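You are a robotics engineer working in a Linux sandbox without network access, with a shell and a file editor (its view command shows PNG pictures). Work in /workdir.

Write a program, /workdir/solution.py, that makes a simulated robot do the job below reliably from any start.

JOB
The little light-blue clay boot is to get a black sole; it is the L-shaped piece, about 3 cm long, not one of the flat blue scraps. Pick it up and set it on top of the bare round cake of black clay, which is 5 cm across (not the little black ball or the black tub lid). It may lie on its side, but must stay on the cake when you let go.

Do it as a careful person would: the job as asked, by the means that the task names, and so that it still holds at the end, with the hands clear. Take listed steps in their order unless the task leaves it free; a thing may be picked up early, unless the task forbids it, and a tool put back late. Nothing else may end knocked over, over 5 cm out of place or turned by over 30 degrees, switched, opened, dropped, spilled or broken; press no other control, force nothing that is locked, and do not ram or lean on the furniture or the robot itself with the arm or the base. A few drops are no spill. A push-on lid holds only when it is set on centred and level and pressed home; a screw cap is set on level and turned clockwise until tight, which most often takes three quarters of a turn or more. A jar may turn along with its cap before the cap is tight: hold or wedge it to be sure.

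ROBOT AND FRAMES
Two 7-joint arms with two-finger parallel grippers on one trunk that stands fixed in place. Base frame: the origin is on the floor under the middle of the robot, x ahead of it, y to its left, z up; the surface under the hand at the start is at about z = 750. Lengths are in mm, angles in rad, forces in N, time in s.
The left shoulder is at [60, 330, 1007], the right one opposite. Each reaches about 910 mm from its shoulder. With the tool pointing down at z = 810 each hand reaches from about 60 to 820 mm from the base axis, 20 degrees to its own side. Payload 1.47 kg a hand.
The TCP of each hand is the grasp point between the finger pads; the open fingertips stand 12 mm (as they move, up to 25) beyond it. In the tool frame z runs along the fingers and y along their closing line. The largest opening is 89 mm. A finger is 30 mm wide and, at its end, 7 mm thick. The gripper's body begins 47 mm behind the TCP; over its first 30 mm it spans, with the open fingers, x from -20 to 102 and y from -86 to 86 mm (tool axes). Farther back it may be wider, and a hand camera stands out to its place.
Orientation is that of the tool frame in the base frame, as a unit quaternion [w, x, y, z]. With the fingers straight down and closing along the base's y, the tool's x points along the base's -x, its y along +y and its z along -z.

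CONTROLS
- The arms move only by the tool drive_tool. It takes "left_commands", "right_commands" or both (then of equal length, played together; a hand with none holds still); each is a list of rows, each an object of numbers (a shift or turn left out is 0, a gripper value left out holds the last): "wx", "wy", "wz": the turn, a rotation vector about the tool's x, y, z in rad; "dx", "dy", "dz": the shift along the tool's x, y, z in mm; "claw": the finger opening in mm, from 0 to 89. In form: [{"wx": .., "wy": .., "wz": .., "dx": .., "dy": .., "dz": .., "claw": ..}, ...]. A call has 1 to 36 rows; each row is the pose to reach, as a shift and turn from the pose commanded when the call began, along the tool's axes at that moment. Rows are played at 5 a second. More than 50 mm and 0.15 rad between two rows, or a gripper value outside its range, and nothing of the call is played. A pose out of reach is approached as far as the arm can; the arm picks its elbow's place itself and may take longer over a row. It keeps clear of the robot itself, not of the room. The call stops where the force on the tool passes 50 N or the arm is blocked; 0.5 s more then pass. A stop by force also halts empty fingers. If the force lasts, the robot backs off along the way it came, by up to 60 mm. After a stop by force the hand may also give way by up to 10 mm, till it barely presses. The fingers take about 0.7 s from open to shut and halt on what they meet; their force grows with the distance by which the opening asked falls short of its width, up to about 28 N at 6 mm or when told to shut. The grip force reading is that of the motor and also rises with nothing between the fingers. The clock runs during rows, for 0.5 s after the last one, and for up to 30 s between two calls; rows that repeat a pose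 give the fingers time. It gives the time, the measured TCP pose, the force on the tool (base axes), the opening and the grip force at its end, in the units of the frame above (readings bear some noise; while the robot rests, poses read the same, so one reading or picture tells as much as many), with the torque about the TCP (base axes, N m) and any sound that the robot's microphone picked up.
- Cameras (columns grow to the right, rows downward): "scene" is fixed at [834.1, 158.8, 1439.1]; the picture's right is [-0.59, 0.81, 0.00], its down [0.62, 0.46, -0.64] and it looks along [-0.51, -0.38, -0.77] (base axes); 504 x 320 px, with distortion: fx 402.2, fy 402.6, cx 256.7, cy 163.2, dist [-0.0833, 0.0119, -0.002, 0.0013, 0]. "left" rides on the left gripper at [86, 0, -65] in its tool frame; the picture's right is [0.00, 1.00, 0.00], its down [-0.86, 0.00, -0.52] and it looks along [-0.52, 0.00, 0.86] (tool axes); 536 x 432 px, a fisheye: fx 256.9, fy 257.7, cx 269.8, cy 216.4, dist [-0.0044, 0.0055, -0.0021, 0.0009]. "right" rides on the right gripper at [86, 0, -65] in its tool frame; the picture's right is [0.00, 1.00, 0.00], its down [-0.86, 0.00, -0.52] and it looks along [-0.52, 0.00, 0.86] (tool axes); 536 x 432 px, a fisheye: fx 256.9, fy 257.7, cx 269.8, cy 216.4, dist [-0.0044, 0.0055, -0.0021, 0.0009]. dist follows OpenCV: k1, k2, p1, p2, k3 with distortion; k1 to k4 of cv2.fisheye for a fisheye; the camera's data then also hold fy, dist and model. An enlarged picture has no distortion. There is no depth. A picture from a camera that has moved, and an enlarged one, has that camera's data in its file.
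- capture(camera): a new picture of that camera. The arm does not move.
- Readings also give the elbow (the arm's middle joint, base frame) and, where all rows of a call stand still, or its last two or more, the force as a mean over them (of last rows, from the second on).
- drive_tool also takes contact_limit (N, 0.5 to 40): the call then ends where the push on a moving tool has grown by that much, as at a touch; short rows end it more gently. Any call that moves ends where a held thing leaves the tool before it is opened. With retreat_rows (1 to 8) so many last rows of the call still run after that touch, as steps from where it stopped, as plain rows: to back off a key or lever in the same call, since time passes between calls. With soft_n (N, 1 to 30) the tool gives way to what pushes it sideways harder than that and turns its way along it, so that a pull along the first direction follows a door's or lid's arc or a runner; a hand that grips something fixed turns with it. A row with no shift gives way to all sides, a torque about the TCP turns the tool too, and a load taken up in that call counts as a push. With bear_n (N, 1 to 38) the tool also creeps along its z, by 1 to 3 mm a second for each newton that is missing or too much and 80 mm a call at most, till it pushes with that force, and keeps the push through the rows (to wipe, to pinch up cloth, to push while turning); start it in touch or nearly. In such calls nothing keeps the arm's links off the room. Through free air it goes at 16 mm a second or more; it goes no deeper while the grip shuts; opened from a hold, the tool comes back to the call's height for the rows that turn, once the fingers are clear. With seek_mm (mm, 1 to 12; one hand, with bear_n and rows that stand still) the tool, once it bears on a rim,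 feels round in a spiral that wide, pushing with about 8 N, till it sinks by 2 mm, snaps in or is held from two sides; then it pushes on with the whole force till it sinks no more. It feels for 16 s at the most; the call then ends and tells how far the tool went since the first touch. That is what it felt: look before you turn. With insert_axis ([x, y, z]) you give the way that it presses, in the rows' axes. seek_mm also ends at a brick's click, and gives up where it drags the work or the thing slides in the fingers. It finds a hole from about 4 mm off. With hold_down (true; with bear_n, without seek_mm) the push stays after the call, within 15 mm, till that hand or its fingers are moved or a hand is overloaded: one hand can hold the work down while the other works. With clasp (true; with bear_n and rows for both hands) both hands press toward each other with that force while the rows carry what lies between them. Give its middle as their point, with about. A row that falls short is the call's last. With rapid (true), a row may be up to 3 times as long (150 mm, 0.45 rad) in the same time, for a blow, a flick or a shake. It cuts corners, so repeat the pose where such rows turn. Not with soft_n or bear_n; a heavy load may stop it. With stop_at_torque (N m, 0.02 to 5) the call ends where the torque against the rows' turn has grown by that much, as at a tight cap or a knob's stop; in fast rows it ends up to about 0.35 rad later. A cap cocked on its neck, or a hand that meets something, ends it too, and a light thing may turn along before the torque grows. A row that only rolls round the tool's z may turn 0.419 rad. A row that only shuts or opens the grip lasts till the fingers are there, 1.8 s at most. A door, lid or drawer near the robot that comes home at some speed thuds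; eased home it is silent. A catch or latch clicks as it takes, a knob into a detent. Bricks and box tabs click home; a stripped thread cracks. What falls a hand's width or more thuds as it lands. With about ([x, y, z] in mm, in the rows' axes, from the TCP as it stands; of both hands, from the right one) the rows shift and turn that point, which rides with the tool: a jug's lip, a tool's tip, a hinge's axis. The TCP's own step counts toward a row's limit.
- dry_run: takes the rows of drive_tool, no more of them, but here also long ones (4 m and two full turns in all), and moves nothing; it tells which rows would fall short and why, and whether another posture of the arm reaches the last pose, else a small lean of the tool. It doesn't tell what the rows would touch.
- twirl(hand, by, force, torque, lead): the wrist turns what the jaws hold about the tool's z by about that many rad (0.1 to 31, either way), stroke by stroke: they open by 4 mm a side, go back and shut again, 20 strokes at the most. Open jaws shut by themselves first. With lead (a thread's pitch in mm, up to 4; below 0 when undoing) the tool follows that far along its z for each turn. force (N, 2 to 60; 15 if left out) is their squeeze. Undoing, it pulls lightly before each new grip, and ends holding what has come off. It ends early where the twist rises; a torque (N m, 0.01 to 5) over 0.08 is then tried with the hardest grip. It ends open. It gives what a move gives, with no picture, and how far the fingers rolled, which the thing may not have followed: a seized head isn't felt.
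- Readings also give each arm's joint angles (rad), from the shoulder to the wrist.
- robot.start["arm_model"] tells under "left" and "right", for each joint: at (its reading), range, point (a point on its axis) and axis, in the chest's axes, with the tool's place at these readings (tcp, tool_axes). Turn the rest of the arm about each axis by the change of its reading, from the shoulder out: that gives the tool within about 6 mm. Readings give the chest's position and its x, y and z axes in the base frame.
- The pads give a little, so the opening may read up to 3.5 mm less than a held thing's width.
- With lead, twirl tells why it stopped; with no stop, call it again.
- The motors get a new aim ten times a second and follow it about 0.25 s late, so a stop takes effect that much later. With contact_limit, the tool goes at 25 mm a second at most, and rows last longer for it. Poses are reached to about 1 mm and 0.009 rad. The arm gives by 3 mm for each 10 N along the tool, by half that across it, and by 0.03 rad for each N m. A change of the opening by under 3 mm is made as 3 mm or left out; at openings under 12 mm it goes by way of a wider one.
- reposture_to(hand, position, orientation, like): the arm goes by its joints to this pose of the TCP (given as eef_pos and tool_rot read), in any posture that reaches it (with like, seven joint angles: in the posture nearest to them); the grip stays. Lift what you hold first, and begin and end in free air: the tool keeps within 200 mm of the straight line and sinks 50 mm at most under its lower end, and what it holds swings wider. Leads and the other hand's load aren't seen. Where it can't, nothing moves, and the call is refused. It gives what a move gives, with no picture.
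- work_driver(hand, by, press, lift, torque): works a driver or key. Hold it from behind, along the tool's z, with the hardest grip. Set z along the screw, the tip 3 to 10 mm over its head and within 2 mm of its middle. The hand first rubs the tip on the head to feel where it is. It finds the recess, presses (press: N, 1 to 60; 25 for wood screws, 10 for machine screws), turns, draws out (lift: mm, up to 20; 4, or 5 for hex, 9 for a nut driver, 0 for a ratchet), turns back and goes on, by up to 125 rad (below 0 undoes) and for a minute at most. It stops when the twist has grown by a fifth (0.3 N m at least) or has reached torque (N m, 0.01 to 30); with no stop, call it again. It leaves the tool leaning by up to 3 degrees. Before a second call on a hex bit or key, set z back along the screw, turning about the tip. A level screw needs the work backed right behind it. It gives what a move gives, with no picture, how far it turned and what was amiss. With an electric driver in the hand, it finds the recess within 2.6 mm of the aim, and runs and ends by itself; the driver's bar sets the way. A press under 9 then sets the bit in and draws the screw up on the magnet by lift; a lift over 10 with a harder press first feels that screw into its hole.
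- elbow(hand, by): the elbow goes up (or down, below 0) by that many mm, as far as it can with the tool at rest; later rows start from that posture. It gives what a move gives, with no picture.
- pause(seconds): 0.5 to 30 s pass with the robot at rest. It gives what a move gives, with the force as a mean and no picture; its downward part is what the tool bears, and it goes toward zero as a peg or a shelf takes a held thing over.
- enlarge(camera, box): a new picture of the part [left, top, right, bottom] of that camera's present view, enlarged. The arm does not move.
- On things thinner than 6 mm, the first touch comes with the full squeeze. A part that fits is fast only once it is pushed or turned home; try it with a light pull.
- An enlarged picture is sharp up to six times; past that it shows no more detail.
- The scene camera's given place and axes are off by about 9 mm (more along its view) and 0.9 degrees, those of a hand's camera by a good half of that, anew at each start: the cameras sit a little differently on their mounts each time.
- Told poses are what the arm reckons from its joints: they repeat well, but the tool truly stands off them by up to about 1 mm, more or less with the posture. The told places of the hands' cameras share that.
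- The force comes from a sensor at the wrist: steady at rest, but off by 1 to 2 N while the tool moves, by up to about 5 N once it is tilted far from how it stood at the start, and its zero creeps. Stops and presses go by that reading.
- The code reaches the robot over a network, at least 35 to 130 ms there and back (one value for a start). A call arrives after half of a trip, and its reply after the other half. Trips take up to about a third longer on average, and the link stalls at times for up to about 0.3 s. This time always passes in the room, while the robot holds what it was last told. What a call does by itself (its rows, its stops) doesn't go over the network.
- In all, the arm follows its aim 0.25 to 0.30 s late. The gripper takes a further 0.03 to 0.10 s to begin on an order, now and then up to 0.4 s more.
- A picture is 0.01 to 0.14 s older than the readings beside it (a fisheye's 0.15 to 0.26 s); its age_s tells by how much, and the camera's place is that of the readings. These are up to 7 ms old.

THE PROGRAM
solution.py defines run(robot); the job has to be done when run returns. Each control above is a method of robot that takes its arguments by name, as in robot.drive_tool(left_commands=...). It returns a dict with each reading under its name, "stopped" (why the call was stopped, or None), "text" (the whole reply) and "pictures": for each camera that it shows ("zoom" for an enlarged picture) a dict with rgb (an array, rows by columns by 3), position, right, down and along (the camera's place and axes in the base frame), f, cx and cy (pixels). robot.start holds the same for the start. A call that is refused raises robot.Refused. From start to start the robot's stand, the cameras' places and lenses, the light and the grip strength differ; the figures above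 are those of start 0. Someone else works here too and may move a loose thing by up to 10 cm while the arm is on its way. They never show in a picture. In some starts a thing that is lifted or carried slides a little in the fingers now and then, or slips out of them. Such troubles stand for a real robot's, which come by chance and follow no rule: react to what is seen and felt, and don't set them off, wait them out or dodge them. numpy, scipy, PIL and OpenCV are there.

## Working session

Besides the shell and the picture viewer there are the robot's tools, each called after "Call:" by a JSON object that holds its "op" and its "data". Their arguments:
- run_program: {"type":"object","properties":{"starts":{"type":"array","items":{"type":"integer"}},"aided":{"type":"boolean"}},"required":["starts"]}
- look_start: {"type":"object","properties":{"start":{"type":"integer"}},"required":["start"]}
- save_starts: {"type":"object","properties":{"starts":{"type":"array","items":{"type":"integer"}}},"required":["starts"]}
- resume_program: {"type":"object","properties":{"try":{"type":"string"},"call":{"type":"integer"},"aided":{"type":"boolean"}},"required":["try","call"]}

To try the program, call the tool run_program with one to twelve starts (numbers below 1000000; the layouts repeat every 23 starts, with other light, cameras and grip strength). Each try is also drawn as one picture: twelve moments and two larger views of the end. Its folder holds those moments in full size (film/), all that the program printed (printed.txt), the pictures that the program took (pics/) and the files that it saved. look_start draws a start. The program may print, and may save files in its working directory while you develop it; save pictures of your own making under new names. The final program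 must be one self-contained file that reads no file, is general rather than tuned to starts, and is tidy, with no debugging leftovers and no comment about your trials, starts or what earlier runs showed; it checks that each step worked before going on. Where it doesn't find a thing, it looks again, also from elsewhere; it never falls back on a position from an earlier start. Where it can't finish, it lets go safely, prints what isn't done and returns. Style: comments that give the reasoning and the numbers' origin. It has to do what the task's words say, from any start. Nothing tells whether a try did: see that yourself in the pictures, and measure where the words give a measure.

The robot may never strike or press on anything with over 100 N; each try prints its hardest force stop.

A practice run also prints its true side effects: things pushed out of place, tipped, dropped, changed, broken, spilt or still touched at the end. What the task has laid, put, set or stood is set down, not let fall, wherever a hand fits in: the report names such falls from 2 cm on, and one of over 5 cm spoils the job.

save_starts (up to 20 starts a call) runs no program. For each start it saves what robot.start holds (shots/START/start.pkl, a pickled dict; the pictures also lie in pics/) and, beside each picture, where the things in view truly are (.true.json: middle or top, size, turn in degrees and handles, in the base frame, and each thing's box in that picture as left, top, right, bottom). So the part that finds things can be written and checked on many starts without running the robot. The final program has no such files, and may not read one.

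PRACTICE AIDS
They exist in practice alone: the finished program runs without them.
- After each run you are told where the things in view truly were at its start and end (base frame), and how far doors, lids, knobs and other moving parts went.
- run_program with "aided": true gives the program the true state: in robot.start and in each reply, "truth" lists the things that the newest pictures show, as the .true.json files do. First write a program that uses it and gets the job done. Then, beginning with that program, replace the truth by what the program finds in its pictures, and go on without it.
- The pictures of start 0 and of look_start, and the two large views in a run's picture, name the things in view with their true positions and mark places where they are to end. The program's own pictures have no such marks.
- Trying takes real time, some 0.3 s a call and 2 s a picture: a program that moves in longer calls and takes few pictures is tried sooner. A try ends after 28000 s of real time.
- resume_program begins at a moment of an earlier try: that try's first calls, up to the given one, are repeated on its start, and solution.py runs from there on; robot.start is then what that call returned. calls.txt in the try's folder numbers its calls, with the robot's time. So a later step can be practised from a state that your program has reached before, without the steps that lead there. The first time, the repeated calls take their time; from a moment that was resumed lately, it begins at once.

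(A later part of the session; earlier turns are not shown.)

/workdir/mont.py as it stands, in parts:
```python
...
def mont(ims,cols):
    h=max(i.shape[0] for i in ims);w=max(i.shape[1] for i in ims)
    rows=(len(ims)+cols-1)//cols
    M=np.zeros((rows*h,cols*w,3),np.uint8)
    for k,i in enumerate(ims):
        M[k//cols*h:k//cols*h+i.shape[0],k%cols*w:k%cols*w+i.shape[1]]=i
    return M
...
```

Call:
{"op": "run_program", "data": {"starts": [100,101,102,103,104,105,106,107,108,109,110,111], "aided": false}}

```text
start 100: the program ran to its end; ended at 73 s after 51 calls; force stops 0; side effects: none; picture: runs/031_start100/film.png
truly, at the start (base frame, mm): smooth clay boot middle [663.0, -189.0, 783.0]; black clay lump middle [530.0, -160.0, 764.0]; green modelling tool middle [533.0, -328.0, 756.0], turned 37.0 degrees; steel detail rod middle [594.0, -370.0, 756.0], turned 36.0 degrees; big clay offcut middle [602.0, -327.0, 755.0]; pointed clay offcut middle [535.0, -229.0, 755.0]; grey craft mat middle [615.0, -299.0, 751.0], turned -90.0 degrees; blue clay ball middle [515.0, 35.0, 769.0]; tablet back key middle [595.0, -556.0, 827.0], slid to -0.0 (shut 0.0, open 1.0); tablet power key middle [577.0, -537.0, 787.0], slid to -0.0 (shut 0.0, open 1.0); tablet next key middle [607.0, -568.0, 852.0], slid to -0.0 (shut 0.0, open 1.0); white tablet middle [658.0, -494.0, 818.0], turned -136.0 degrees; lamp head middle [702.0, -390.0, 1115.0], turned to 15.0 degrees (shut 0.0, open 30.0); tablet holder middle [661.0, -497.0, 817.0], turned to 0.1 degrees (shut 0.0, open -45.0); clear clay roller middle [545.0, 163.0, 762.0], turned -89.0 degrees; pink tablet case middle [627.0, -462.0, 756.0], turned -136.0 degrees
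truly, at the end (base frame, mm): smooth clay boot middle [529.0, -161.0, 780.0]; black clay lump middle [530.0, -160.0, 764.0]; pointed clay offcut middle [535.0, -229.0, 755.0]; pink clay bead middle [720.0, -157.0, 837.0], turned -108.0 degrees; beige clay bead middle [735.0, -112.0, 837.0], turned -108.0 degrees; oval clay offcut middle [648.0, -236.0, 755.0]; pink bead stick middle [721.0, -157.0, 796.0], turned -108.0 degrees; clay trimming middle [505.0, -294.0, 754.0], turned -90.0 degrees; clay trimming middle [624.0, -292.0, 754.0], turned -90.0 degrees; grey craft mat middle [615.0, -299.0, 751.0], turned -90.0 degrees; clay trimming middle [600.0, -309.0, 753.0], turned -90.0 degrees; beige bead stick middle [736.0, -111.0, 796.0], turned -108.0 degrees; wooden drying board middle [718.0, -144.0, 765.0], turned -108.0 degrees; green modelling tool middle [533.0, -328.0, 756.0], turned 37.0 degrees; big clay offcut middle [602.0, -327.0, 755.0]; black clay ball middle [588.0, 25.0, 765.0]
truly, parts that move: tablet back key slides from 0 (shut) to 1 (open) mm: -0 at the start, -0 to -0 on the way, -0 at the end; tablet power key slides from 0 (shut) to 1 (open) mm: -0 at the start, -0 to -0 on the way, -0 at the end; tablet next key slides from 0 (shut) to 1 (open) mm: -0 at the start, -0 to -0 on the way, -0 at the end; lamp head turns from 0 (shut) to 30 (open) degrees: 15 at the start, 15 to 15 on the way, 15 at the end; tablet holder turns from 0 (shut) to -45 (open) degrees: 0.1 at the start, 0.1 to 0.1 on the way, 0.1 at the end
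Done: the boot lies on the cake.

start 101: the program ran to its end; ended at 66 s after 49 calls; force stops 0; side effects: none; picture: runs/031_start101/film.png
truly, at the start (base frame, mm): smooth clay boot middle [663.0, -139.0, 783.0]; black clay lump middle [530.0, -110.0, 764.0]; blue clay ball middle [515.0, 85.0, 769.0]; white work tile middle [545.0, 110.0, 753.0], turned -88.0 degrees; black clay ball middle [588.0, 75.0, 765.0]; pink clay ball middle [580.0, 145.0, 768.0]; clear clay roller middle [545.0, 213.0, 762.0], turned -89.0 degrees; lamp head middle [702.0, -340.0, 1115.0], turned to 15.0 degrees (shut 0.0, open 30.0); green modelling tool middle [533.0, -278.0, 756.0], turned 37.0 degrees; blue clay tub lid middle [695.0, 85.0, 792.0], turned -98.0 degrees; tablet next key middle [607.0, -518.0, 852.0], slid to -0.0 (shut 0.0, open 1.0); tablet back key middle [595.0, -506.0, 827.0], slid to -0.0 (shut 0.0, open 1.0); steel detail rod middle [594.0, -320.0, 756.0], turned 36.0 degrees; tablet power key middle [577.0, -487.0, 787.0], slid to -0.0 (shut 0.0, open 1.0); blue clay tub middle [695.0, 85.0, 772.0], turned -98.0 degrees; clear rolling paddle middle [515.0, 295.0, 767.0], turned -94.0 degrees
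truly, at the end (base frame, mm): smooth clay boot middle [528.0, -113.0, 780.0]; black clay lump middle [530.0, -110.0, 764.0]; pointed clay offcut middle [535.0, -179.0, 755.0]; pink clay bead middle [720.0, -107.0, 837.0], turned -108.0 degrees; clay trimming middle [505.0, -244.0, 754.0], turned -90.0 degrees; oval clay offcut middle [648.0, -186.0, 755.0]; clay trimming middle [624.0, -242.0, 754.0], turned -90.0 degrees; green modelling tool middle [533.0, -278.0, 756.0], turned 37.0 degrees; grey craft mat middle [615.0, -249.0, 751.0], turned -90.0 degrees; big clay offcut middle [602.0, -277.0, 755.0]; pink bead stick middle [721.0, -107.0, 796.0], turned -108.0 degrees; beige clay bead middle [736.0, -62.0, 837.0], turned -108.0 degrees; steel detail rod middle [594.0, -320.0, 756.0], turned 36.0 degrees; wooden drying board middle [718.0, -94.0, 765.0], turned -108.0 degrees; beige bead stick middle [736.0, -61.0, 796.0], turned -108.0 degrees; lamp head middle [702.0, -340.0, 1115.0], turned to 15.0 degrees (shut 0.0, open 30.0)
truly, parts that move: lamp head turns from 0 (shut) to 30 (open) degrees: 15 at the start, 15 to 15 on the way, 15 at the end; tablet next key slides from 0 (shut) to 1 (open) mm: -0 at the start, -0 to -0 on the way, -0 at the end; tablet back key slides from 0 (shut) to 1 (open) mm: -0 at the start, -0 to -0 on the way, -0 at the end; tablet power key slides from 0 (shut) to 1 (open) mm: -0 at the start, -0 to -0 on the way, -0 at the end; tablet holder turns from 0 (shut) to -45 (open) degrees: 0.1 at the start, 0.1 to 0.1 on the way, 0.1 at the end
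Done: the boot lies on the cake.

start 102: the program ran to its end; ended at 68 s after 49 calls; force stops 0; side effects: none; picture: runs/031_start102/film.png
truly, at the start (base frame, mm): smooth clay boot middle [663.0, -239.0, 783.0]; black clay lump middle [530.0, -210.0, 764.0]; blue clay ball middle [515.0, -15.0, 769.0]; clear clay roller middle [545.0, 113.0, 762.0], turned -89.0 degrees; lamp head middle [702.0, -440.0, 1115.0], turned to 15.0 degrees (shut 0.0, open 30.0); pink clay ball middle [580.0, 45.0, 768.0]; white work tile middle [545.0, 10.0, 753.0], turned -88.0 degrees; black clay ball middle [588.0, -25.0, 765.0]; clear rolling paddle middle [515.0, 195.0, 767.0], turned -94.0 degrees; tablet next key middle [607.0, -618.0, 852.0], slid to -0.0 (shut 0.0, open 1.0); tablet back key middle [595.0, -606.0, 827.0], slid to -0.0 (shut 0.0, open 1.0); white clay tub lid middle [700.0, 90.0, 792.0], turned -90.0 degrees; blue clay tub lid middle [695.0, -15.0, 792.0], turned -98.0 degrees; kitchen scale tare button middle [622.0, 211.0, 769.0], slid to -0.0 (shut 0.0, open 2.0); tablet power key middle [577.0, -587.0, 787.0], slid to -0.0 (shut 0.0, open 1.0); offcut tub lid middle [510.0, 305.0, 792.0], turned -82.0 degrees
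truly, at the end (base frame, mm): smooth clay boot middle [529.0, -212.0, 780.0]; black clay lump middle [530.0, -210.0, 764.0]; pink clay bead middle [720.0, -207.0, 837.0], turned -108.0 degrees; beige clay bead middle [735.0, -162.0, 837.0], turned -108.0 degrees; pointed clay offcut middle [535.0, -279.0, 755.0]; pink bead stick middle [721.0, -207.0, 796.0], turned -108.0 degrees; black clay ball middle [588.0, -25.0, 765.0]; beige bead stick middle [736.0, -161.0, 796.0], turned -108.0 degrees; blue clay ball middle [515.0, -15.0, 769.0]; oval clay offcut middle [648.0, -286.0, 755.0]; wooden drying board middle [717.0, -194.0, 765.0], turned -108.0 degrees; blue clay tub lid middle [695.0, -15.0, 792.0], turned -98.0 degrees; clay trimming middle [505.0, -344.0, 754.0], turned -90.0 degrees; white work tile middle [545.0, 10.0, 753.0], turned -88.0 degrees; clay trimming middle [624.0, -342.0, 754.0], turned -90.0 degrees; clay trimming middle [652.0, -332.0, 754.0], turned -90.0 degrees
truly, parts that move: lamp head turns from 0 (shut) to 30 (open) degrees: 15 at the start, 15 to 15 on the way, 15 at the end; tablet next key slides from 0 (shut) to 1 (open) mm: -0 at the start, -0 to -0 on the way, -0 at the end; tablet back key slides from 0 (shut) to 1 (open) mm: -0 at the start, -0 to -0 on the way, -0 at the end; kitchen scale tare button slides from 0 (shut) to 2 (open) mm: -0 at the start, -0 to -0 on the way, -0 at the end; tablet power key slides from 0 (shut) to 1 (open) mm: -0 at the start, -0 to -0 on the way, -0 at the end; tablet holder turns from 0 (shut) to -45 (open) degrees: 0.1 at the start, 0.1 to 0.1 on the way, 0.1 at the end
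Done: the boot lies on the cake.

start 103: the program ran to its end; ended at 71 s after 49 calls; force stops 0; side effects: none; picture: runs/031_start103/film.png
truly, at the start (base frame, mm): smooth clay boot middle [663.0, -189.0, 783.0]; black clay lump middle [530.0, -160.0, 764.0]; lamp head middle [702.0, -390.0, 1115.0], turned to 15.0 degrees (shut 0.0, open 30.0); blue clay ball middle [515.0, 35.0, 769.0]; tablet next key middle [607.0, -568.0, 852.0], slid to -0.0 (shut 0.0, open 1.0); green modelling tool middle [533.0, -328.0, 756.0], turned 37.0 degrees; tablet back key middle [595.0, -556.0, 827.0], slid to -0.0 (shut 0.0, open 1.0); white work tile middle [545.0, 60.0, 753.0], turned -88.0 degrees; steel detail rod middle [594.0, -370.0, 756.0], turned 36.0 degrees; black clay ball middle [588.0, 25.0, 765.0]; pink clay ball middle [580.0, 95.0, 768.0]; white tablet middle [658.0, -494.0, 818.0], turned -136.0 degrees; tablet power key middle [577.0, -537.0, 787.0], slid to -0.0 (shut 0.0, open 1.0); tablet holder middle [661.0, -497.0, 817.0], turned to 0.1 degrees (shut 0.0, open -45.0); big clay offcut middle [602.0, -327.0, 755.0]; clear clay roller middle [545.0, 163.0, 762.0], turned -89.0 degrees
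truly, at the end (base frame, mm): smooth clay boot middle [528.0, -160.0, 780.0]; black clay lump middle [530.0, -160.0, 764.0]; pointed clay offcut middle [535.0, -229.0, 755.0]; pink clay bead middle [720.0, -156.0, 837.0], turned -108.0 degrees; beige clay bead middle [735.0, -111.0, 837.0], turned -108.0 degrees; oval clay offcut middle [648.0, -236.0, 755.0]; pink bead stick middle [721.0, -157.0, 796.0], turned -108.0 degrees; clay trimming middle [505.0, -294.0, 754.0], turned -90.0 degrees; clay trimming middle [624.0, -291.0, 754.0], turned -90.0 degrees; grey craft mat middle [615.0, -299.0, 751.0], turned -90.0 degrees; clay trimming middle [601.0, -309.0, 753.0], turned -90.0 degrees; beige bead stick middle [736.0, -111.0, 796.0], turned -108.0 degrees; green modelling tool middle [533.0, -328.0, 756.0], turned 37.0 degrees; wooden drying board middle [718.0, -144.0, 765.0], turned -108.0 degrees; big clay offcut middle [602.0, -327.0, 755.0]; black clay ball middle [588.0, 25.0, 765.0]
truly, parts that move: lamp head turns from 0 (shut) to 30 (open) degrees: 15 at the start, 15 to 15 on the way, 15 at the end; tablet next key slides from 0 (shut) to 1 (open) mm: -0 at the start, -0 to -0 on the way, -0 at the end; tablet back key slides from 0 (shut) to 1 (open) mm: -0 at the start, -0 to -0 on the way, -0 at the end; tablet power key slides from 0 (shut) to 1 (open) mm: -0 at the start, -0 to -0 on the way, -0 at the end; tablet holder turns from 0 (shut) to -45 (open) degrees: 0.1 at the start, 0.1 to 0.1 on the way, 0.1 at the end
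Done: the boot lies on the cake.

start 104: the program ran to its end; ended at 72 s after 51 calls; force stops 0; side effects: none; picture: runs/031_start104/film.png
truly, at the start (base frame, mm): smooth clay boot middle [663.0, -239.0, 783.0]; black clay lump middle [530.0, -210.0, 764.0]; lamp head middle [702.0, -440.0, 1115.0], turned to 15.0 degrees (shut 0.0, open 30.0); blue clay ball middle [515.0, -15.0, 769.0]; green modelling tool middle [533.0, -378.0, 756.0], turned 37.0 degrees; pointed clay offcut middle [535.0, -279.0, 755.0]; pink clay ball middle [580.0, 45.0, 768.0]; white work tile middle [545.0, 10.0, 753.0], turned -88.0 degrees; clear clay roller middle [545.0, 113.0, 762.0], turned -89.0 degrees; black clay ball middle [588.0, -25.0, 765.0]; steel detail rod middle [594.0, -420.0, 756.0], turned 36.0 degrees; big clay offcut middle [602.0, -377.0, 755.0]; grey craft mat middle [615.0, -349.0, 751.0], turned -90.0 degrees; clay trimming middle [624.0, -341.0, 754.0], turned -90.0 degrees; blue clay tub lid middle [695.0, -15.0, 792.0], turned -98.0 degrees; white clay tub lid middle [700.0, 90.0, 792.0], turned -90.0 degrees
truly, at the end (base frame, mm): smooth clay boot middle [528.0, -212.0, 780.0]; black clay lump middle [530.0, -210.0, 764.0]; pink clay bead middle [720.0, -206.0, 837.0], turned -108.0 degrees; beige clay bead middle [735.0, -161.0, 837.0], turned -108.0 degrees; pointed clay offcut middle [535.0, -279.0, 755.0]; pink bead stick middle [721.0, -207.0, 796.0], turned -108.0 degrees; black clay ball middle [588.0, -25.0, 765.0]; beige bead stick middle [736.0, -161.0, 796.0], turned -108.0 degrees; blue clay ball middle [515.0, -15.0, 769.0]; oval clay offcut middle [648.0, -286.0, 755.0]; wooden drying board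 middle [718.0, -194.0, 765.0], turned -108.0 degrees; blue clay tub lid middle [695.0, -15.0, 792.0], turned -98.0 degrees; clay trimming middle [505.0, -344.0, 754.0], turned -90.0 degrees; white work tile middle [545.0, 10.0, 753.0], turned -88.0 degrees; clay trimming middle [624.0, -341.0, 754.0], turned -90.0 degrees; clay trimming middle [502.0, -355.0, 753.0], turned -90.0 degrees
truly, parts that move: lamp head turns from 0 (shut) to 30 (open) degrees: 15 at the start, 15 to 15 on the way, 15 at the end
Done: the boot lies on the cake.

start 105: the program ran to its end; ended at 71 s after 50 calls; force stops 0; side effects: none; picture: runs/031_start105/film.png
truly, at the start (base frame, mm): smooth clay boot middle [663.0, -189.0, 783.0]; black clay lump middle [530.0, -160.0, 764.0]; blue clay ball middle [515.0, 35.0, 769.0]; lamp head middle [702.0, -390.0, 1115.0], turned to 15.0 degrees (shut 0.0, open 30.0); black clay ball middle [588.0, 25.0, 765.0]; white work tile middle [545.0, 60.0, 753.0], turned -88.0 degrees; pink clay ball middle [580.0, 95.0, 768.0]; clear clay roller middle [545.0, 163.0, 762.0], turned -89.0 degrees; blue clay tub lid middle [695.0, 35.0, 792.0], turned -98.0 degrees; green modelling tool middle [533.0, -328.0, 756.0], turned 37.0 degrees; blue clay tub middle [695.0, 35.0, 772.0], turned -98.0 degrees; steel detail rod middle [594.0, -370.0, 756.0], turned 36.0 degrees; pointed clay offcut middle [535.0, -229.0, 755.0]; white clay tub lid middle [700.0, 140.0, 792.0], turned -90.0 degrees; big clay offcut middle [602.0, -327.0, 755.0]; beige clay bead middle [736.0, -112.0, 837.0], turned -108.0 degrees
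truly, at the end (base frame, mm): smooth clay boot middle [529.0, -162.0, 780.0]; black clay lump middle [530.0, -160.0, 764.0]; pointed clay offcut middle [535.0, -229.0, 755.0]; pink clay bead middle [720.0, -156.0, 837.0], turned -108.0 degrees; beige clay bead middle [735.0, -111.0, 837.0], turned -108.0 degrees; oval clay offcut middle [648.0, -236.0, 755.0]; pink bead stick middle [721.0, -157.0, 796.0], turned -108.0 degrees; clay trimming middle [505.0, -294.0, 754.0], turned -90.0 degrees; clay trimming middle [624.0, -291.0, 754.0], turned -90.0 degrees; grey craft mat middle [615.0, -299.0, 751.0], turned -90.0 degrees; clay trimming middle [601.0, -309.0, 753.0], turned -90.0 degrees; beige bead stick middle [736.0, -111.0, 796.0], turned -108.0 degrees; clay trimming middle [652.0, -281.0, 754.0], turned -90.0 degrees; green modelling tool middle [533.0, -328.0, 756.0], turned 37.0 degrees; wooden drying board middle [718.0, -144.0, 765.0], turned -108.0 degrees; big clay offcut middle [602.0, -327.0, 755.0]
truly, parts that move: lamp head turns from 0 (shut) to 30 (open) degrees: 15 at the start, 15 to 15 on the way, 15 at the end; tablet next key slides from 0 (shut) to 1 (open) mm: -0 at the start, -0 to -0 on the way, -0 at the end; tablet back key slides from 0 (shut) to 1 (open) mm: -0 at the start, -0 to -0 on the way, -0 at the end
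Done: the boot lies on the cake.

start 106: the program ran to its end; ended at 72 s after 48 calls; force stops 0; side effects: none; picture: runs/031_start106/film.png
truly, at the start (base frame, mm): smooth clay boot middle [663.0, -239.0, 783.0]; black clay lump middle [530.0, -210.0, 764.0]; blue clay ball middle [515.0, -15.0, 769.0]; clear clay roller middle [545.0, 113.0, 762.0], turned -89.0 degrees; lamp head middle [702.0, -440.0, 1115.0], turned to 15.0 degrees (shut 0.0, open 30.0); pink clay ball middle [580.0, 45.0, 768.0]; tablet next key middle [607.0, -618.0, 852.0], slid to -0.0 (shut 0.0, open 1.0); tablet back key middle [595.0, -606.0, 827.0], slid to -0.0 (shut 0.0, open 1.0); white work tile middle [545.0, 10.0, 753.0], turned -88.0 degrees; green modelling tool middle [533.0, -378.0, 756.0], turned 37.0 degrees; steel detail rod middle [594.0, -420.0, 756.0], turned 36.0 degrees; tablet power key middle [577.0, -587.0, 787.0], slid to -0.0 (shut 0.0, open 1.0); clear rolling paddle middle [515.0, 195.0, 767.0], turned -94.0 degrees; black clay ball middle [588.0, -25.0, 765.0]; white tablet middle [658.0, -544.0, 818.0], turned -136.0 degrees; tablet holder middle [661.0, -547.0, 817.0], turned to 0.1 degrees (shut 0.0, open -45.0)
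truly, at the end (base frame, mm): smooth clay boot middle [527.0, -212.0, 780.0]; black clay lump middle [530.0, -210.0, 764.0]; pink clay bead middle [720.0, -207.0, 837.0], turned -108.0 degrees; beige clay bead middle [735.0, -162.0, 837.0], turned -108.0 degrees; pointed clay offcut middle [535.0, -279.0, 755.0]; pink bead stick middle [721.0, -207.0, 796.0], turned -108.0 degrees; black clay ball middle [588.0, -25.0, 765.0]; beige bead stick middle [736.0, -161.0, 796.0], turned -108.0 degrees; blue clay ball middle [515.0, -15.0, 769.0]; oval clay offcut middle [648.0, -286.0, 755.0]; wooden drying board middle [717.0, -194.0, 765.0], turned -108.0 degrees; blue clay tub lid middle [695.0, -15.0, 792.0], turned -98.0 degrees; clay trimming middle [505.0, -344.0, 754.0], turned -90.0 degrees; white work tile middle [545.0, 10.0, 753.0], turned -88.0 degrees; clay trimming middle [624.0, -342.0, 754.0], turned -90.0 degrees; clay trimming middle [502.0, -355.0, 753.0], turned -90.0 degrees
truly, parts that move: lamp head turns from 0 (shut) to 30 (open) degrees: 15 at the start, 15 to 15 on the way, 15 at the end; tablet next key slides from 0 (shut) to 1 (open) mm: -0 at the start, -0 to -0 on the way, -0 at the end; tablet back key slides from 0 (shut) to 1 (open) mm: -0 at the start, -0 to -0 on the way, -0 at the end; tablet power key slides from 0 (shut) to 1 (open) mm: -0 at the start, -0 to -0 on the way, -0 at the end; tablet holder turns from 0 (shut) to -45 (open) degrees: 0.1 at the start, 0.1 to 0.1 on the way, 0.1 at the end
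Done: the boot lies on the cake.

start 107: the program ran to its end; ended at 73 s after 49 calls; force stops 0; side effects: none; picture: runs/031_start107/film.png
truly, at the start (base frame, mm): smooth clay boot middle [663.0, -189.0, 783.0]; black clay lump middle [530.0, -160.0, 764.0]; blue clay ball middle [515.0, 35.0, 769.0]; white work tile middle [545.0, 60.0, 753.0], turned -88.0 degrees; pink clay ball middle [580.0, 95.0, 768.0]; black clay ball middle [588.0, 25.0, 765.0]; clear clay roller middle [545.0, 163.0, 762.0], turned -89.0 degrees; pointed clay offcut middle [535.0, -229.0, 755.0]; blue clay tub lid middle [695.0, 35.0, 792.0], turned -98.0 degrees; green modelling tool middle [533.0, -328.0, 756.0], turned 37.0 degrees; clear rolling paddle middle [515.0, 245.0, 767.0], turned -94.0 degrees; white clay tub lid middle [700.0, 140.0, 792.0], turned -90.0 degrees; blue clay tub middle [695.0, 35.0, 772.0], turned -98.0 degrees; white clay tub middle [700.0, 140.0, 772.0], turned -90.0 degrees; beige clay bead middle [736.0, -112.0, 837.0], turned -108.0 degrees; kitchen scale tare button middle [622.0, 261.0, 769.0], slid to -0.0 (shut 0.0, open 2.0)
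truly, at the end (base frame, mm): smooth clay boot middle [528.0, -161.0, 780.0]; black clay lump middle [530.0, -160.0, 764.0]; pointed clay offcut middle [535.0, -229.0, 755.0]; pink clay bead middle [720.0, -157.0, 837.0], turned -108.0 degrees; beige clay bead middle [735.0, -112.0, 837.0], turned -108.0 degrees; oval clay offcut middle [648.0, -236.0, 755.0]; pink bead stick middle [721.0, -157.0, 796.0], turned -108.0 degrees; clay trimming middle [505.0, -294.0, 754.0], turned -90.0 degrees; clay trimming middle [624.0, -292.0, 754.0], turned -90.0 degrees; grey craft mat middle [615.0, -299.0, 751.0], turned -90.0 degrees; clay trimming middle [600.0, -309.0, 753.0], turned -90.0 degrees; beige bead stick middle [736.0, -111.0, 796.0], turned -108.0 degrees; clay trimming middle [652.0, -282.0, 754.0], turned -90.0 degrees; green modelling tool middle [533.0, -328.0, 756.0], turned 37.0 degrees; wooden drying board middle [718.0, -144.0, 765.0], turned -108.0 degrees; big clay offcut middle [602.0, -327.0, 755.0]
truly, parts that move: kitchen scale tare button slides from 0 (shut) to 2 (open) mm: -0 at the start, -0 to -0 on the way, -0 at the end
Done: the boot lies on the cake.

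start 108: the program ran to its end; ended at 69 s after 50 calls; force stops 0; side effects: none; picture: runs/031_start108/film.png
truly, at the start (base frame, mm): smooth clay boot middle [663.0, -239.0, 783.0]; black clay lump middle [530.0, -210.0, 764.0]; green modelling tool middle [533.0, -378.0, 756.0], turned 37.0 degrees; steel detail rod middle [594.0, -420.0, 756.0], turned 36.0 degrees; pointed clay offcut middle [535.0, -279.0, 755.0]; big clay offcut middle [602.0, -377.0, 755.0]; lamp head middle [702.0, -440.0, 1115.0], turned to 15.0 degrees (shut 0.0, open 30.0); grey craft mat middle [615.0, -349.0, 751.0], turned -90.0 degrees; blue clay ball middle [515.0, -15.0, 769.0]; white tablet middle [658.0, -544.0, 818.0], turned -136.0 degrees; tablet back key middle [595.0, -606.0, 827.0], slid to -0.0 (shut 0.0, open 1.0); tablet holder middle [661.0, -547.0, 817.0], turned to 0.1 degrees (shut 0.0, open -45.0); tablet next key middle [607.0, -618.0, 852.0], slid to -0.0 (shut 0.0, open 1.0); oval clay offcut middle [648.0, -286.0, 755.0]; tablet power key middle [577.0, -587.0, 787.0], slid to -0.0 (shut 0.0, open 1.0); pink tablet case middle [628.0, -512.0, 756.0], turned -136.0 degrees
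truly, at the end (base frame, mm): smooth clay boot middle [527.0, -211.0, 780.0]; black clay lump middle [530.0, -210.0, 764.0]; pink clay bead middle [720.0, -206.0, 837.0], turned -108.0 degrees; beige clay bead middle [735.0, -161.0, 837.0], turned -108.0 degrees; pointed clay offcut middle [535.0, -279.0, 755.0]; pink bead stick middle [721.0, -207.0, 796.0], turned -108.0 degrees; black clay ball middle [588.0, -25.0, 765.0]; beige bead stick middle [736.0, -161.0, 796.0], turned -108.0 degrees; blue clay ball middle [515.0, -15.0, 769.0]; oval clay offcut middle [648.0, -286.0, 755.0]; wooden drying board middle [718.0, -194.0, 765.0], turned -108.0 degrees; blue clay tub lid middle [695.0, -15.0, 792.0], turned -98.0 degrees; clay trimming middle [505.0, -344.0, 754.0], turned -90.0 degrees; white work tile middle [545.0, 10.0, 753.0], turned -88.0 degrees; clay trimming middle [624.0, -341.0, 754.0], turned -90.0 degrees; clay trimming middle [502.0, -355.0, 753.0], turned -90.0 degrees
truly, parts that move: lamp head turns from 0 (shut) to 30 (open) degrees: 15 at the start, 15 to 15 on the way, 15 at the end; tablet back key slides from 0 (shut) to 1 (open) mm: -0 at the start, -0 to -0 on the way, -0 at the end; tablet holder turns from 0 (shut) to -45 (open) degrees: 0.1 at the start, 0.1 to 0.1 on the way, 0.1 at the end; tablet next key slides from 0 (shut) to 1 (open) mm: -0 at the start, -0 to -0 on the way, -0 at the end; tablet power key slides from 0 (shut) to 1 (open) mm: -0 at the start, -0 to -0 on the way, -0 at the end
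Done: the boot lies on the cake.

start 109: the program ran to its end; ended at 81 s after 57 calls; force stops 0; side effects: none; picture: runs/031_start109/film.png
truly, at the start (base frame, mm): smooth clay boot middle [663.0, -189.0, 783.0]; black clay lump middle [530.0, -160.0, 764.0]; blue clay ball middle [515.0, 35.0, 769.0]; white work tile middle [545.0, 60.0, 753.0], turned -88.0 degrees; black clay ball middle [588.0, 25.0, 765.0]; pink clay ball middle [580.0, 95.0, 768.0]; clear clay roller middle [545.0, 163.0, 762.0], turned -89.0 degrees; blue clay tub lid middle [695.0, 35.0, 792.0], turned -98.0 degrees; lamp head middle [702.0, -390.0, 1115.0], turned to 15.0 degrees (shut 0.0, open 30.0); pointed clay offcut middle [535.0, -229.0, 755.0]; blue clay tub middle [695.0, 35.0, 772.0], turned -98.0 degrees; green modelling tool middle [533.0, -328.0, 756.0], turned 37.0 degrees; beige clay bead middle [736.0, -112.0, 837.0], turned -108.0 degrees; white clay tub lid middle [700.0, 140.0, 792.0], turned -90.0 degrees; clear rolling paddle middle [515.0, 245.0, 767.0], turned -94.0 degrees; pink clay bead middle [720.0, -158.0, 837.0], turned -108.0 degrees
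truly, at the end (base frame, mm): smooth clay boot middle [527.0, -162.0, 780.0]; black clay lump middle [530.0, -160.0, 764.0]; pointed clay offcut middle [535.0, -229.0, 755.0]; clay trimming middle [505.0, -294.0, 754.0], turned -90.0 degrees; green modelling tool middle [533.0, -328.0, 756.0], turned 37.0 degrees; blue clay ball middle [515.0, 35.0, 769.0]; oval clay offcut middle [648.0, -236.0, 755.0]; clay trimming middle [600.0, -309.0, 753.0], turned -90.0 degrees; grey craft mat middle [615.0, -299.0, 751.0], turned -90.0 degrees; clay trimming middle [624.0, -292.0, 754.0], turned -90.0 degrees; pink clay bead middle [720.0, -157.0, 837.0], turned -108.0 degrees; big clay offcut middle [602.0, -327.0, 755.0]; offcut tub lid middle [510.0, 355.0, 792.0], turned -82.0 degrees; black clay ball middle [588.0, 25.0, 765.0]; pink bead stick middle [721.0, -157.0, 796.0], turned -108.0 degrees; beige clay bead middle [735.0, -112.0, 837.0], turned -108.0 degrees
truly, parts that move: lamp head turns from 0 (shut) to 30 (open) degrees: 15 at the start, 15 to 15 on the way, 15 at the end; kitchen scale tare button slides from 0 (shut) to 2 (open) mm: -0 at the start, -0 to -0 on the way, -0 at the end
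Done: the boot lies on the cake.

start 110: the program ran to its end; ended at 70 s after 49 calls; force stops 0; side effects: none; picture: runs/031_start110/film.png
truly, at the start (base frame, mm): smooth clay boot middle [663.0, -239.0, 783.0]; black clay lump middle [530.0, -210.0, 764.0]; blue clay ball middle [515.0, -15.0, 769.0]; clear clay roller middle [545.0, 113.0, 762.0], turned -89.0 degrees; pink clay ball middle [580.0, 45.0, 768.0]; white work tile middle [545.0, 10.0, 753.0], turned -88.0 degrees; clear rolling paddle middle [515.0, 195.0, 767.0], turned -94.0 degrees; black clay ball middle [588.0, -25.0, 765.0]; lamp head middle [702.0, -440.0, 1115.0], turned to 15.0 degrees (shut 0.0, open 30.0); tablet back key middle [595.0, -606.0, 827.0], slid to -0.0 (shut 0.0, open 1.0); kitchen scale tare button middle [622.0, 211.0, 769.0], slid to -0.0 (shut 0.0, open 2.0); white clay tub lid middle [700.0, 90.0, 792.0], turned -90.0 degrees; offcut tub lid middle [510.0, 305.0, 792.0], turned -82.0 degrees; tablet power key middle [577.0, -587.0, 787.0], slid to -0.0 (shut 0.0, open 1.0); green modelling tool middle [533.0, -378.0, 756.0], turned 37.0 degrees; blue clay tub lid middle [695.0, -15.0, 792.0], turned -98.0 degrees
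truly, at the end (base frame, mm): smooth clay boot middle [528.0, -210.0, 780.0]; black clay lump middle [530.0, -210.0, 764.0]; pink clay bead middle [720.0, -207.0, 837.0], turned -108.0 degrees; beige clay bead middle [735.0, -162.0, 837.0], turned -108.0 degrees; pointed clay offcut middle [535.0, -279.0, 755.0]; pink bead stick middle [721.0, -207.0, 796.0], turned -108.0 degrees; black clay ball middle [588.0, -25.0, 765.0]; beige bead stick middle [736.0, -161.0, 796.0], turned -108.0 degrees; blue clay ball middle [515.0, -15.0, 769.0]; oval clay offcut middle [648.0, -286.0, 755.0]; wooden drying board middle [717.0, -194.0, 765.0], turned -108.0 degrees; blue clay tub lid middle [695.0, -15.0, 792.0], turned -98.0 degrees; clay trimming middle [505.0, -344.0, 754.0], turned -90.0 degrees; white work tile middle [545.0, 10.0, 753.0], turned -88.0 degrees; clay trimming middle [624.0, -342.0, 754.0], turned -90.0 degrees; clay trimming middle [502.0, -355.0, 753.0], turned -90.0 degrees
truly, parts that move: lamp head turns from 0 (shut) to 30 (open) degrees: 15 at the start, 15 to 15 on the way, 15 at the end; tablet back key slides from 0 (shut) to 1 (open) mm: -0 at the start, -0 to -0 on the way, -0 at the end; kitchen scale tare button slides from 0 (shut) to 2 (open) mm: -0 at the start, -0 to -0 on the way, -0 at the end; tablet power key slides from 0 (shut) to 1 (open) mm: -0 at the start, -0 to -0 on the way, -0 at the end; tablet holder turns from 0 (shut) to -45 (open) degrees: 0.1 at the start, 0.1 to 0.1 on the way, 0.1 at the end
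Done: the boot lies on the cake.

start 111: the program ran to its end; ended at 75 s after 51 calls; force stops 0; side effects: none; picture: runs/031_start111/film.png
truly, at the start (base frame, mm): smooth clay boot middle [663.0, -189.0, 783.0]; black clay lump middle [530.0, -160.0, 764.0]; blue clay ball middle [515.0, 35.0, 769.0]; tablet next key middle [607.0, -568.0, 852.0], slid to -0.0 (shut 0.0, open 1.0); tablet back key middle [595.0, -556.0, 827.0], slid to -0.0 (shut 0.0, open 1.0); lamp head middle [702.0, -390.0, 1115.0], turned to 15.0 degrees (shut 0.0, open 30.0); white work tile middle [545.0, 60.0, 753.0], turned -88.0 degrees; tablet power key middle [577.0, -537.0, 787.0], slid to -0.0 (shut 0.0, open 1.0); pink clay ball middle [580.0, 95.0, 768.0]; white tablet middle [658.0, -494.0, 818.0], turned -136.0 degrees; green modelling tool middle [533.0, -328.0, 756.0], turned 37.0 degrees; black clay ball middle [588.0, 25.0, 765.0]; steel detail rod middle [594.0, -370.0, 756.0], turned 36.0 degrees; clear clay roller middle [545.0, 163.0, 762.0], turned -89.0 degrees; tablet holder middle [661.0, -497.0, 817.0], turned to 0.1 degrees (shut 0.0, open -45.0); bead bowl middle [490.0, -590.0, 767.0], turned -90.0 degrees
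truly, at the end (base frame, mm): smooth clay boot middle [528.0, -161.0, 780.0]; black clay lump middle [530.0, -160.0, 764.0]; pointed clay offcut middle [535.0, -229.0, 755.0]; pink clay bead middle [720.0, -157.0, 837.0], turned -108.0 degrees; beige clay bead middle [735.0, -112.0, 837.0], turned -108.0 degrees; oval clay offcut middle [648.0, -236.0, 755.0]; pink bead stick middle [721.0, -157.0, 796.0], turned -108.0 degrees; clay trimming middle [505.0, -294.0, 754.0], turned -90.0 degrees; clay trimming middle [624.0, -292.0, 754.0], turned -90.0 degrees; grey craft mat middle [615.0, -299.0, 751.0], turned -90.0 degrees; clay trimming middle [600.0, -309.0, 753.0], turned -90.0 degrees; beige bead stick middle [736.0, -111.0, 796.0], turned -108.0 degrees; wooden drying board middle [718.0, -144.0, 765.0], turned -108.0 degrees; green modelling tool middle [533.0, -328.0, 756.0], turned 37.0 degrees; big clay offcut middle [602.0, -327.0, 755.0]; black clay ball middle [588.0, 25.0, 765.0]
truly, parts that move: tablet next key slides from 0 (shut) to 1 (open) mm: -0 at the start, -0 to -0 on the way, -0 at the end; tablet back key slides from 0 (shut) to 1 (open) mm: -0 at the start, -0 to -0 on the way, -0 at the end; lamp head turns from 0 (shut) to 30 (open) degrees: 15 at the start, 15 to 15 on the way, 15 at the end; tablet power key slides from 0 (shut) to 1 (open) mm: -0 at the start, -0 to -0 on the way, -0 at the end; tablet holder turns from 0 (shut) to -45 (open) degrees: 0.1 at the start, 0.1 to 0.1 on the way, 0.1 at the end; tablet case stand turns from 0 (shut) to -40 (open) degrees: 0 at the start, 0 to 0 on the way, 0 at the end
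Done: the boot lies on the cake.
```

View /workdir/runs/031_start109/film.png

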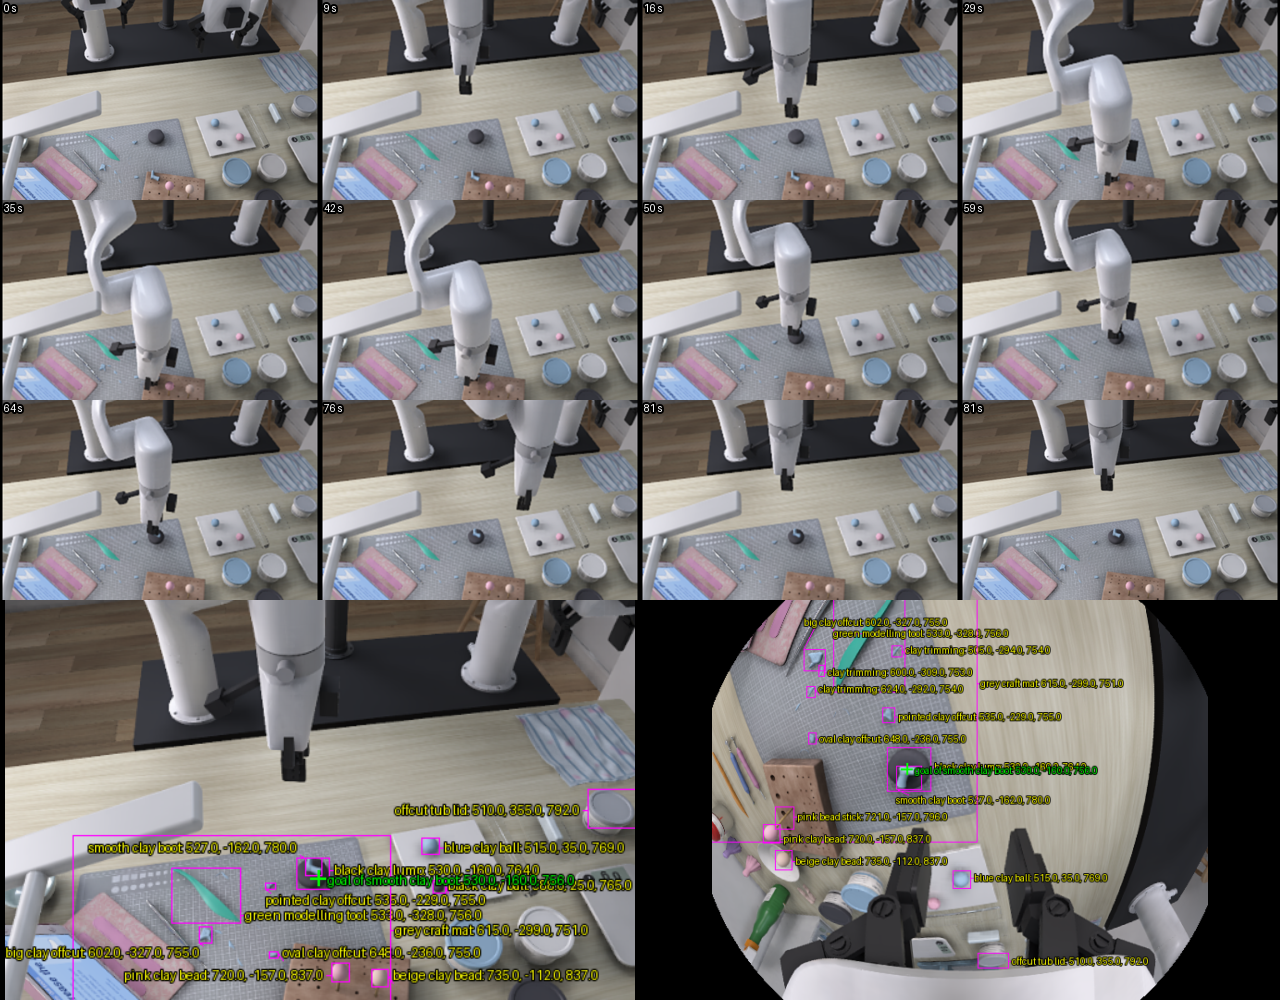

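```bash
cd /workdir; cut -c1-150 runs/031_start109/calls.txt; ls runs/031_start109/pics | grep png; cat runs/031_start*/printed.txt | sort | uniq -c; cat zm.py; cat mont.py
```

```text
1 2.8 s drive_tool
2 8.8 s reposture_to
3 10.3 s drive_tool
4 11.6 s drive_tool
5 11.7 s enlarge
6 13.2 s drive_tool
7 13.3 s capture
8 13.8 s enlarge
9 15.8 s drive_tool
10 15.9 s enlarge
11 17.4 s drive_tool
12 17.5 s capture
13 17.8 s enlarge
14 19.5 s drive_tool
15 19.6 s enlarge
16 21.0 s drive_tool
17 23.1 s drive_tool
18 28.7 s drive_tool
19 28.8 s enlarge
20 30.1 s drive_tool
21 35.2 s drive_tool
22 36.4 s drive_tool
23 36.5 s enlarge
24 37.9 s drive_tool
25 39.6 s drive_tool
26 41.6 s drive_tool
27 41.8 s enlarge
28 43.1 s drive_tool
29 49.7 s drive_tool
30 49.8 s enlarge
31 51.1 s drive_tool
32 51.2 s enlarge
33 52.6 s drive_tool
34 58.8 s drive_tool
35 60.4 s drive_tool
36 61.7 s drive_tool
37 64.0 s drive_tool
38 66.0 s drive_tool
39 67.9 s drive_tool
40 68.0 s capture
41 68.5 s enlarge
42 70.4 s drive_tool
43 70.5 s enlarge
44 72.7 s drive_tool
45 72.8 s capture
46 73.3 s enlarge
47 73.8 s enlarge
48 75.8 s drive_tool
49 75.9 s enlarge
50 78.1 s drive_tool
51 78.2 s capture
52 78.5 s enlarge
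53 78.7 s enlarge
54 78.9 s enlarge
55 79.1 s enlarge
56 80.8 s drive_tool
57 80.9 s enlarge
000_left.png
000_right.png
000_scene.png
006_zoom.png
008_right.png
009_zoom.png
012_zoom.png
014_right.png
015_zoom.png
017_zoom.png
023_zoom.png
028_zoom.png
033_zoom.png
037_zoom.png
039_zoom.png
049_right.png
050_zoom.png
053_zoom.png
055_right.png
056_zoom.png
057_zoom.png
060_zoom.png
062_right.png
063_zoom.png
064_zoom.png
065_zoom.png
066_zoom.png
068_zoom.png
     12 Done: the boot lies on the cake.
import glob,cv2,sys
from mont import mont
fs=sorted(glob.glob(f'runs/{sys.argv[1]}/pics/*_zoom.png'))
a,b=(int(sys.argv[2]),int(sys.argv[3])) if len(sys.argv)>3 else (0,99)
n=int(sys.argv[4]) if len(sys.argv)>4 else 220
ims=[cv2.putText(cv2.resize(cv2.imread(f),(n,n),interpolation=cv2.INTER_AREA),f.split('/')[-1][:3],(3,14),0,.5,(0,255,255),1) for f in fs[a:b]]
cv2.imwrite('v/a.png',mont(ims,1760//n))
import sys,cv2,numpy as np
def mont(ims,cols):
    h=max(i.shape[0] for i in ims);w=max(i.shape[1] for i in ims)
    rows=(len(ims)+cols-1)//cols
    M=np.zeros((rows*h,cols*w,3),np.uint8)
    for k,i in enumerate(ims):
        M[k//cols*h:k//cols*h+i.shape[0],k%cols*w:k%cols*w+i.shape[1]]=i
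    return M
if __name__=='__main__':
    out=sys.argv[1];cols=int(sys.argv[2])
    cv2.imwrite(out,mont([cv2.imread(f) for f in sys.argv[3:]],cols))
```

```bash
cd /workdir && cat > ends.py <<'E'
import glob,cv2,sys
from mont import mont
ims=[]
for d in sorted(glob.glob(f'runs/{sys.argv[1]}_start*')):
    fs=sorted(glob.glob(d+'/pics/*.png'))
    caps=[i for i,f in enumerate(fs) if f.endswith('_right.png') and not f.endswith('000_right.png')]
    # first boot zoom, and the first boot zoom after the set-down
    first=fs[caps[0]+1]
    after=[i for i in caps if int(fs[i].split('/')[-1][:3])>35]
    pick=[first, fs[after[0]+1] if after else fs[-1], fs[-1]]
    for f in pick:
        ims.append(cv2.putText(cv2.resize(cv2.imread(f),(190,190),interpolation=cv2.INTER_AREA),d.split('start')[1]+' '+f.split('/')[-1][:3],(3,14),0,.5,(0,255,255),1))
cv2.imwrite('v/a.png',mont(ims,9))
E
python3 ends.py 031
```

```text
(no output)
```

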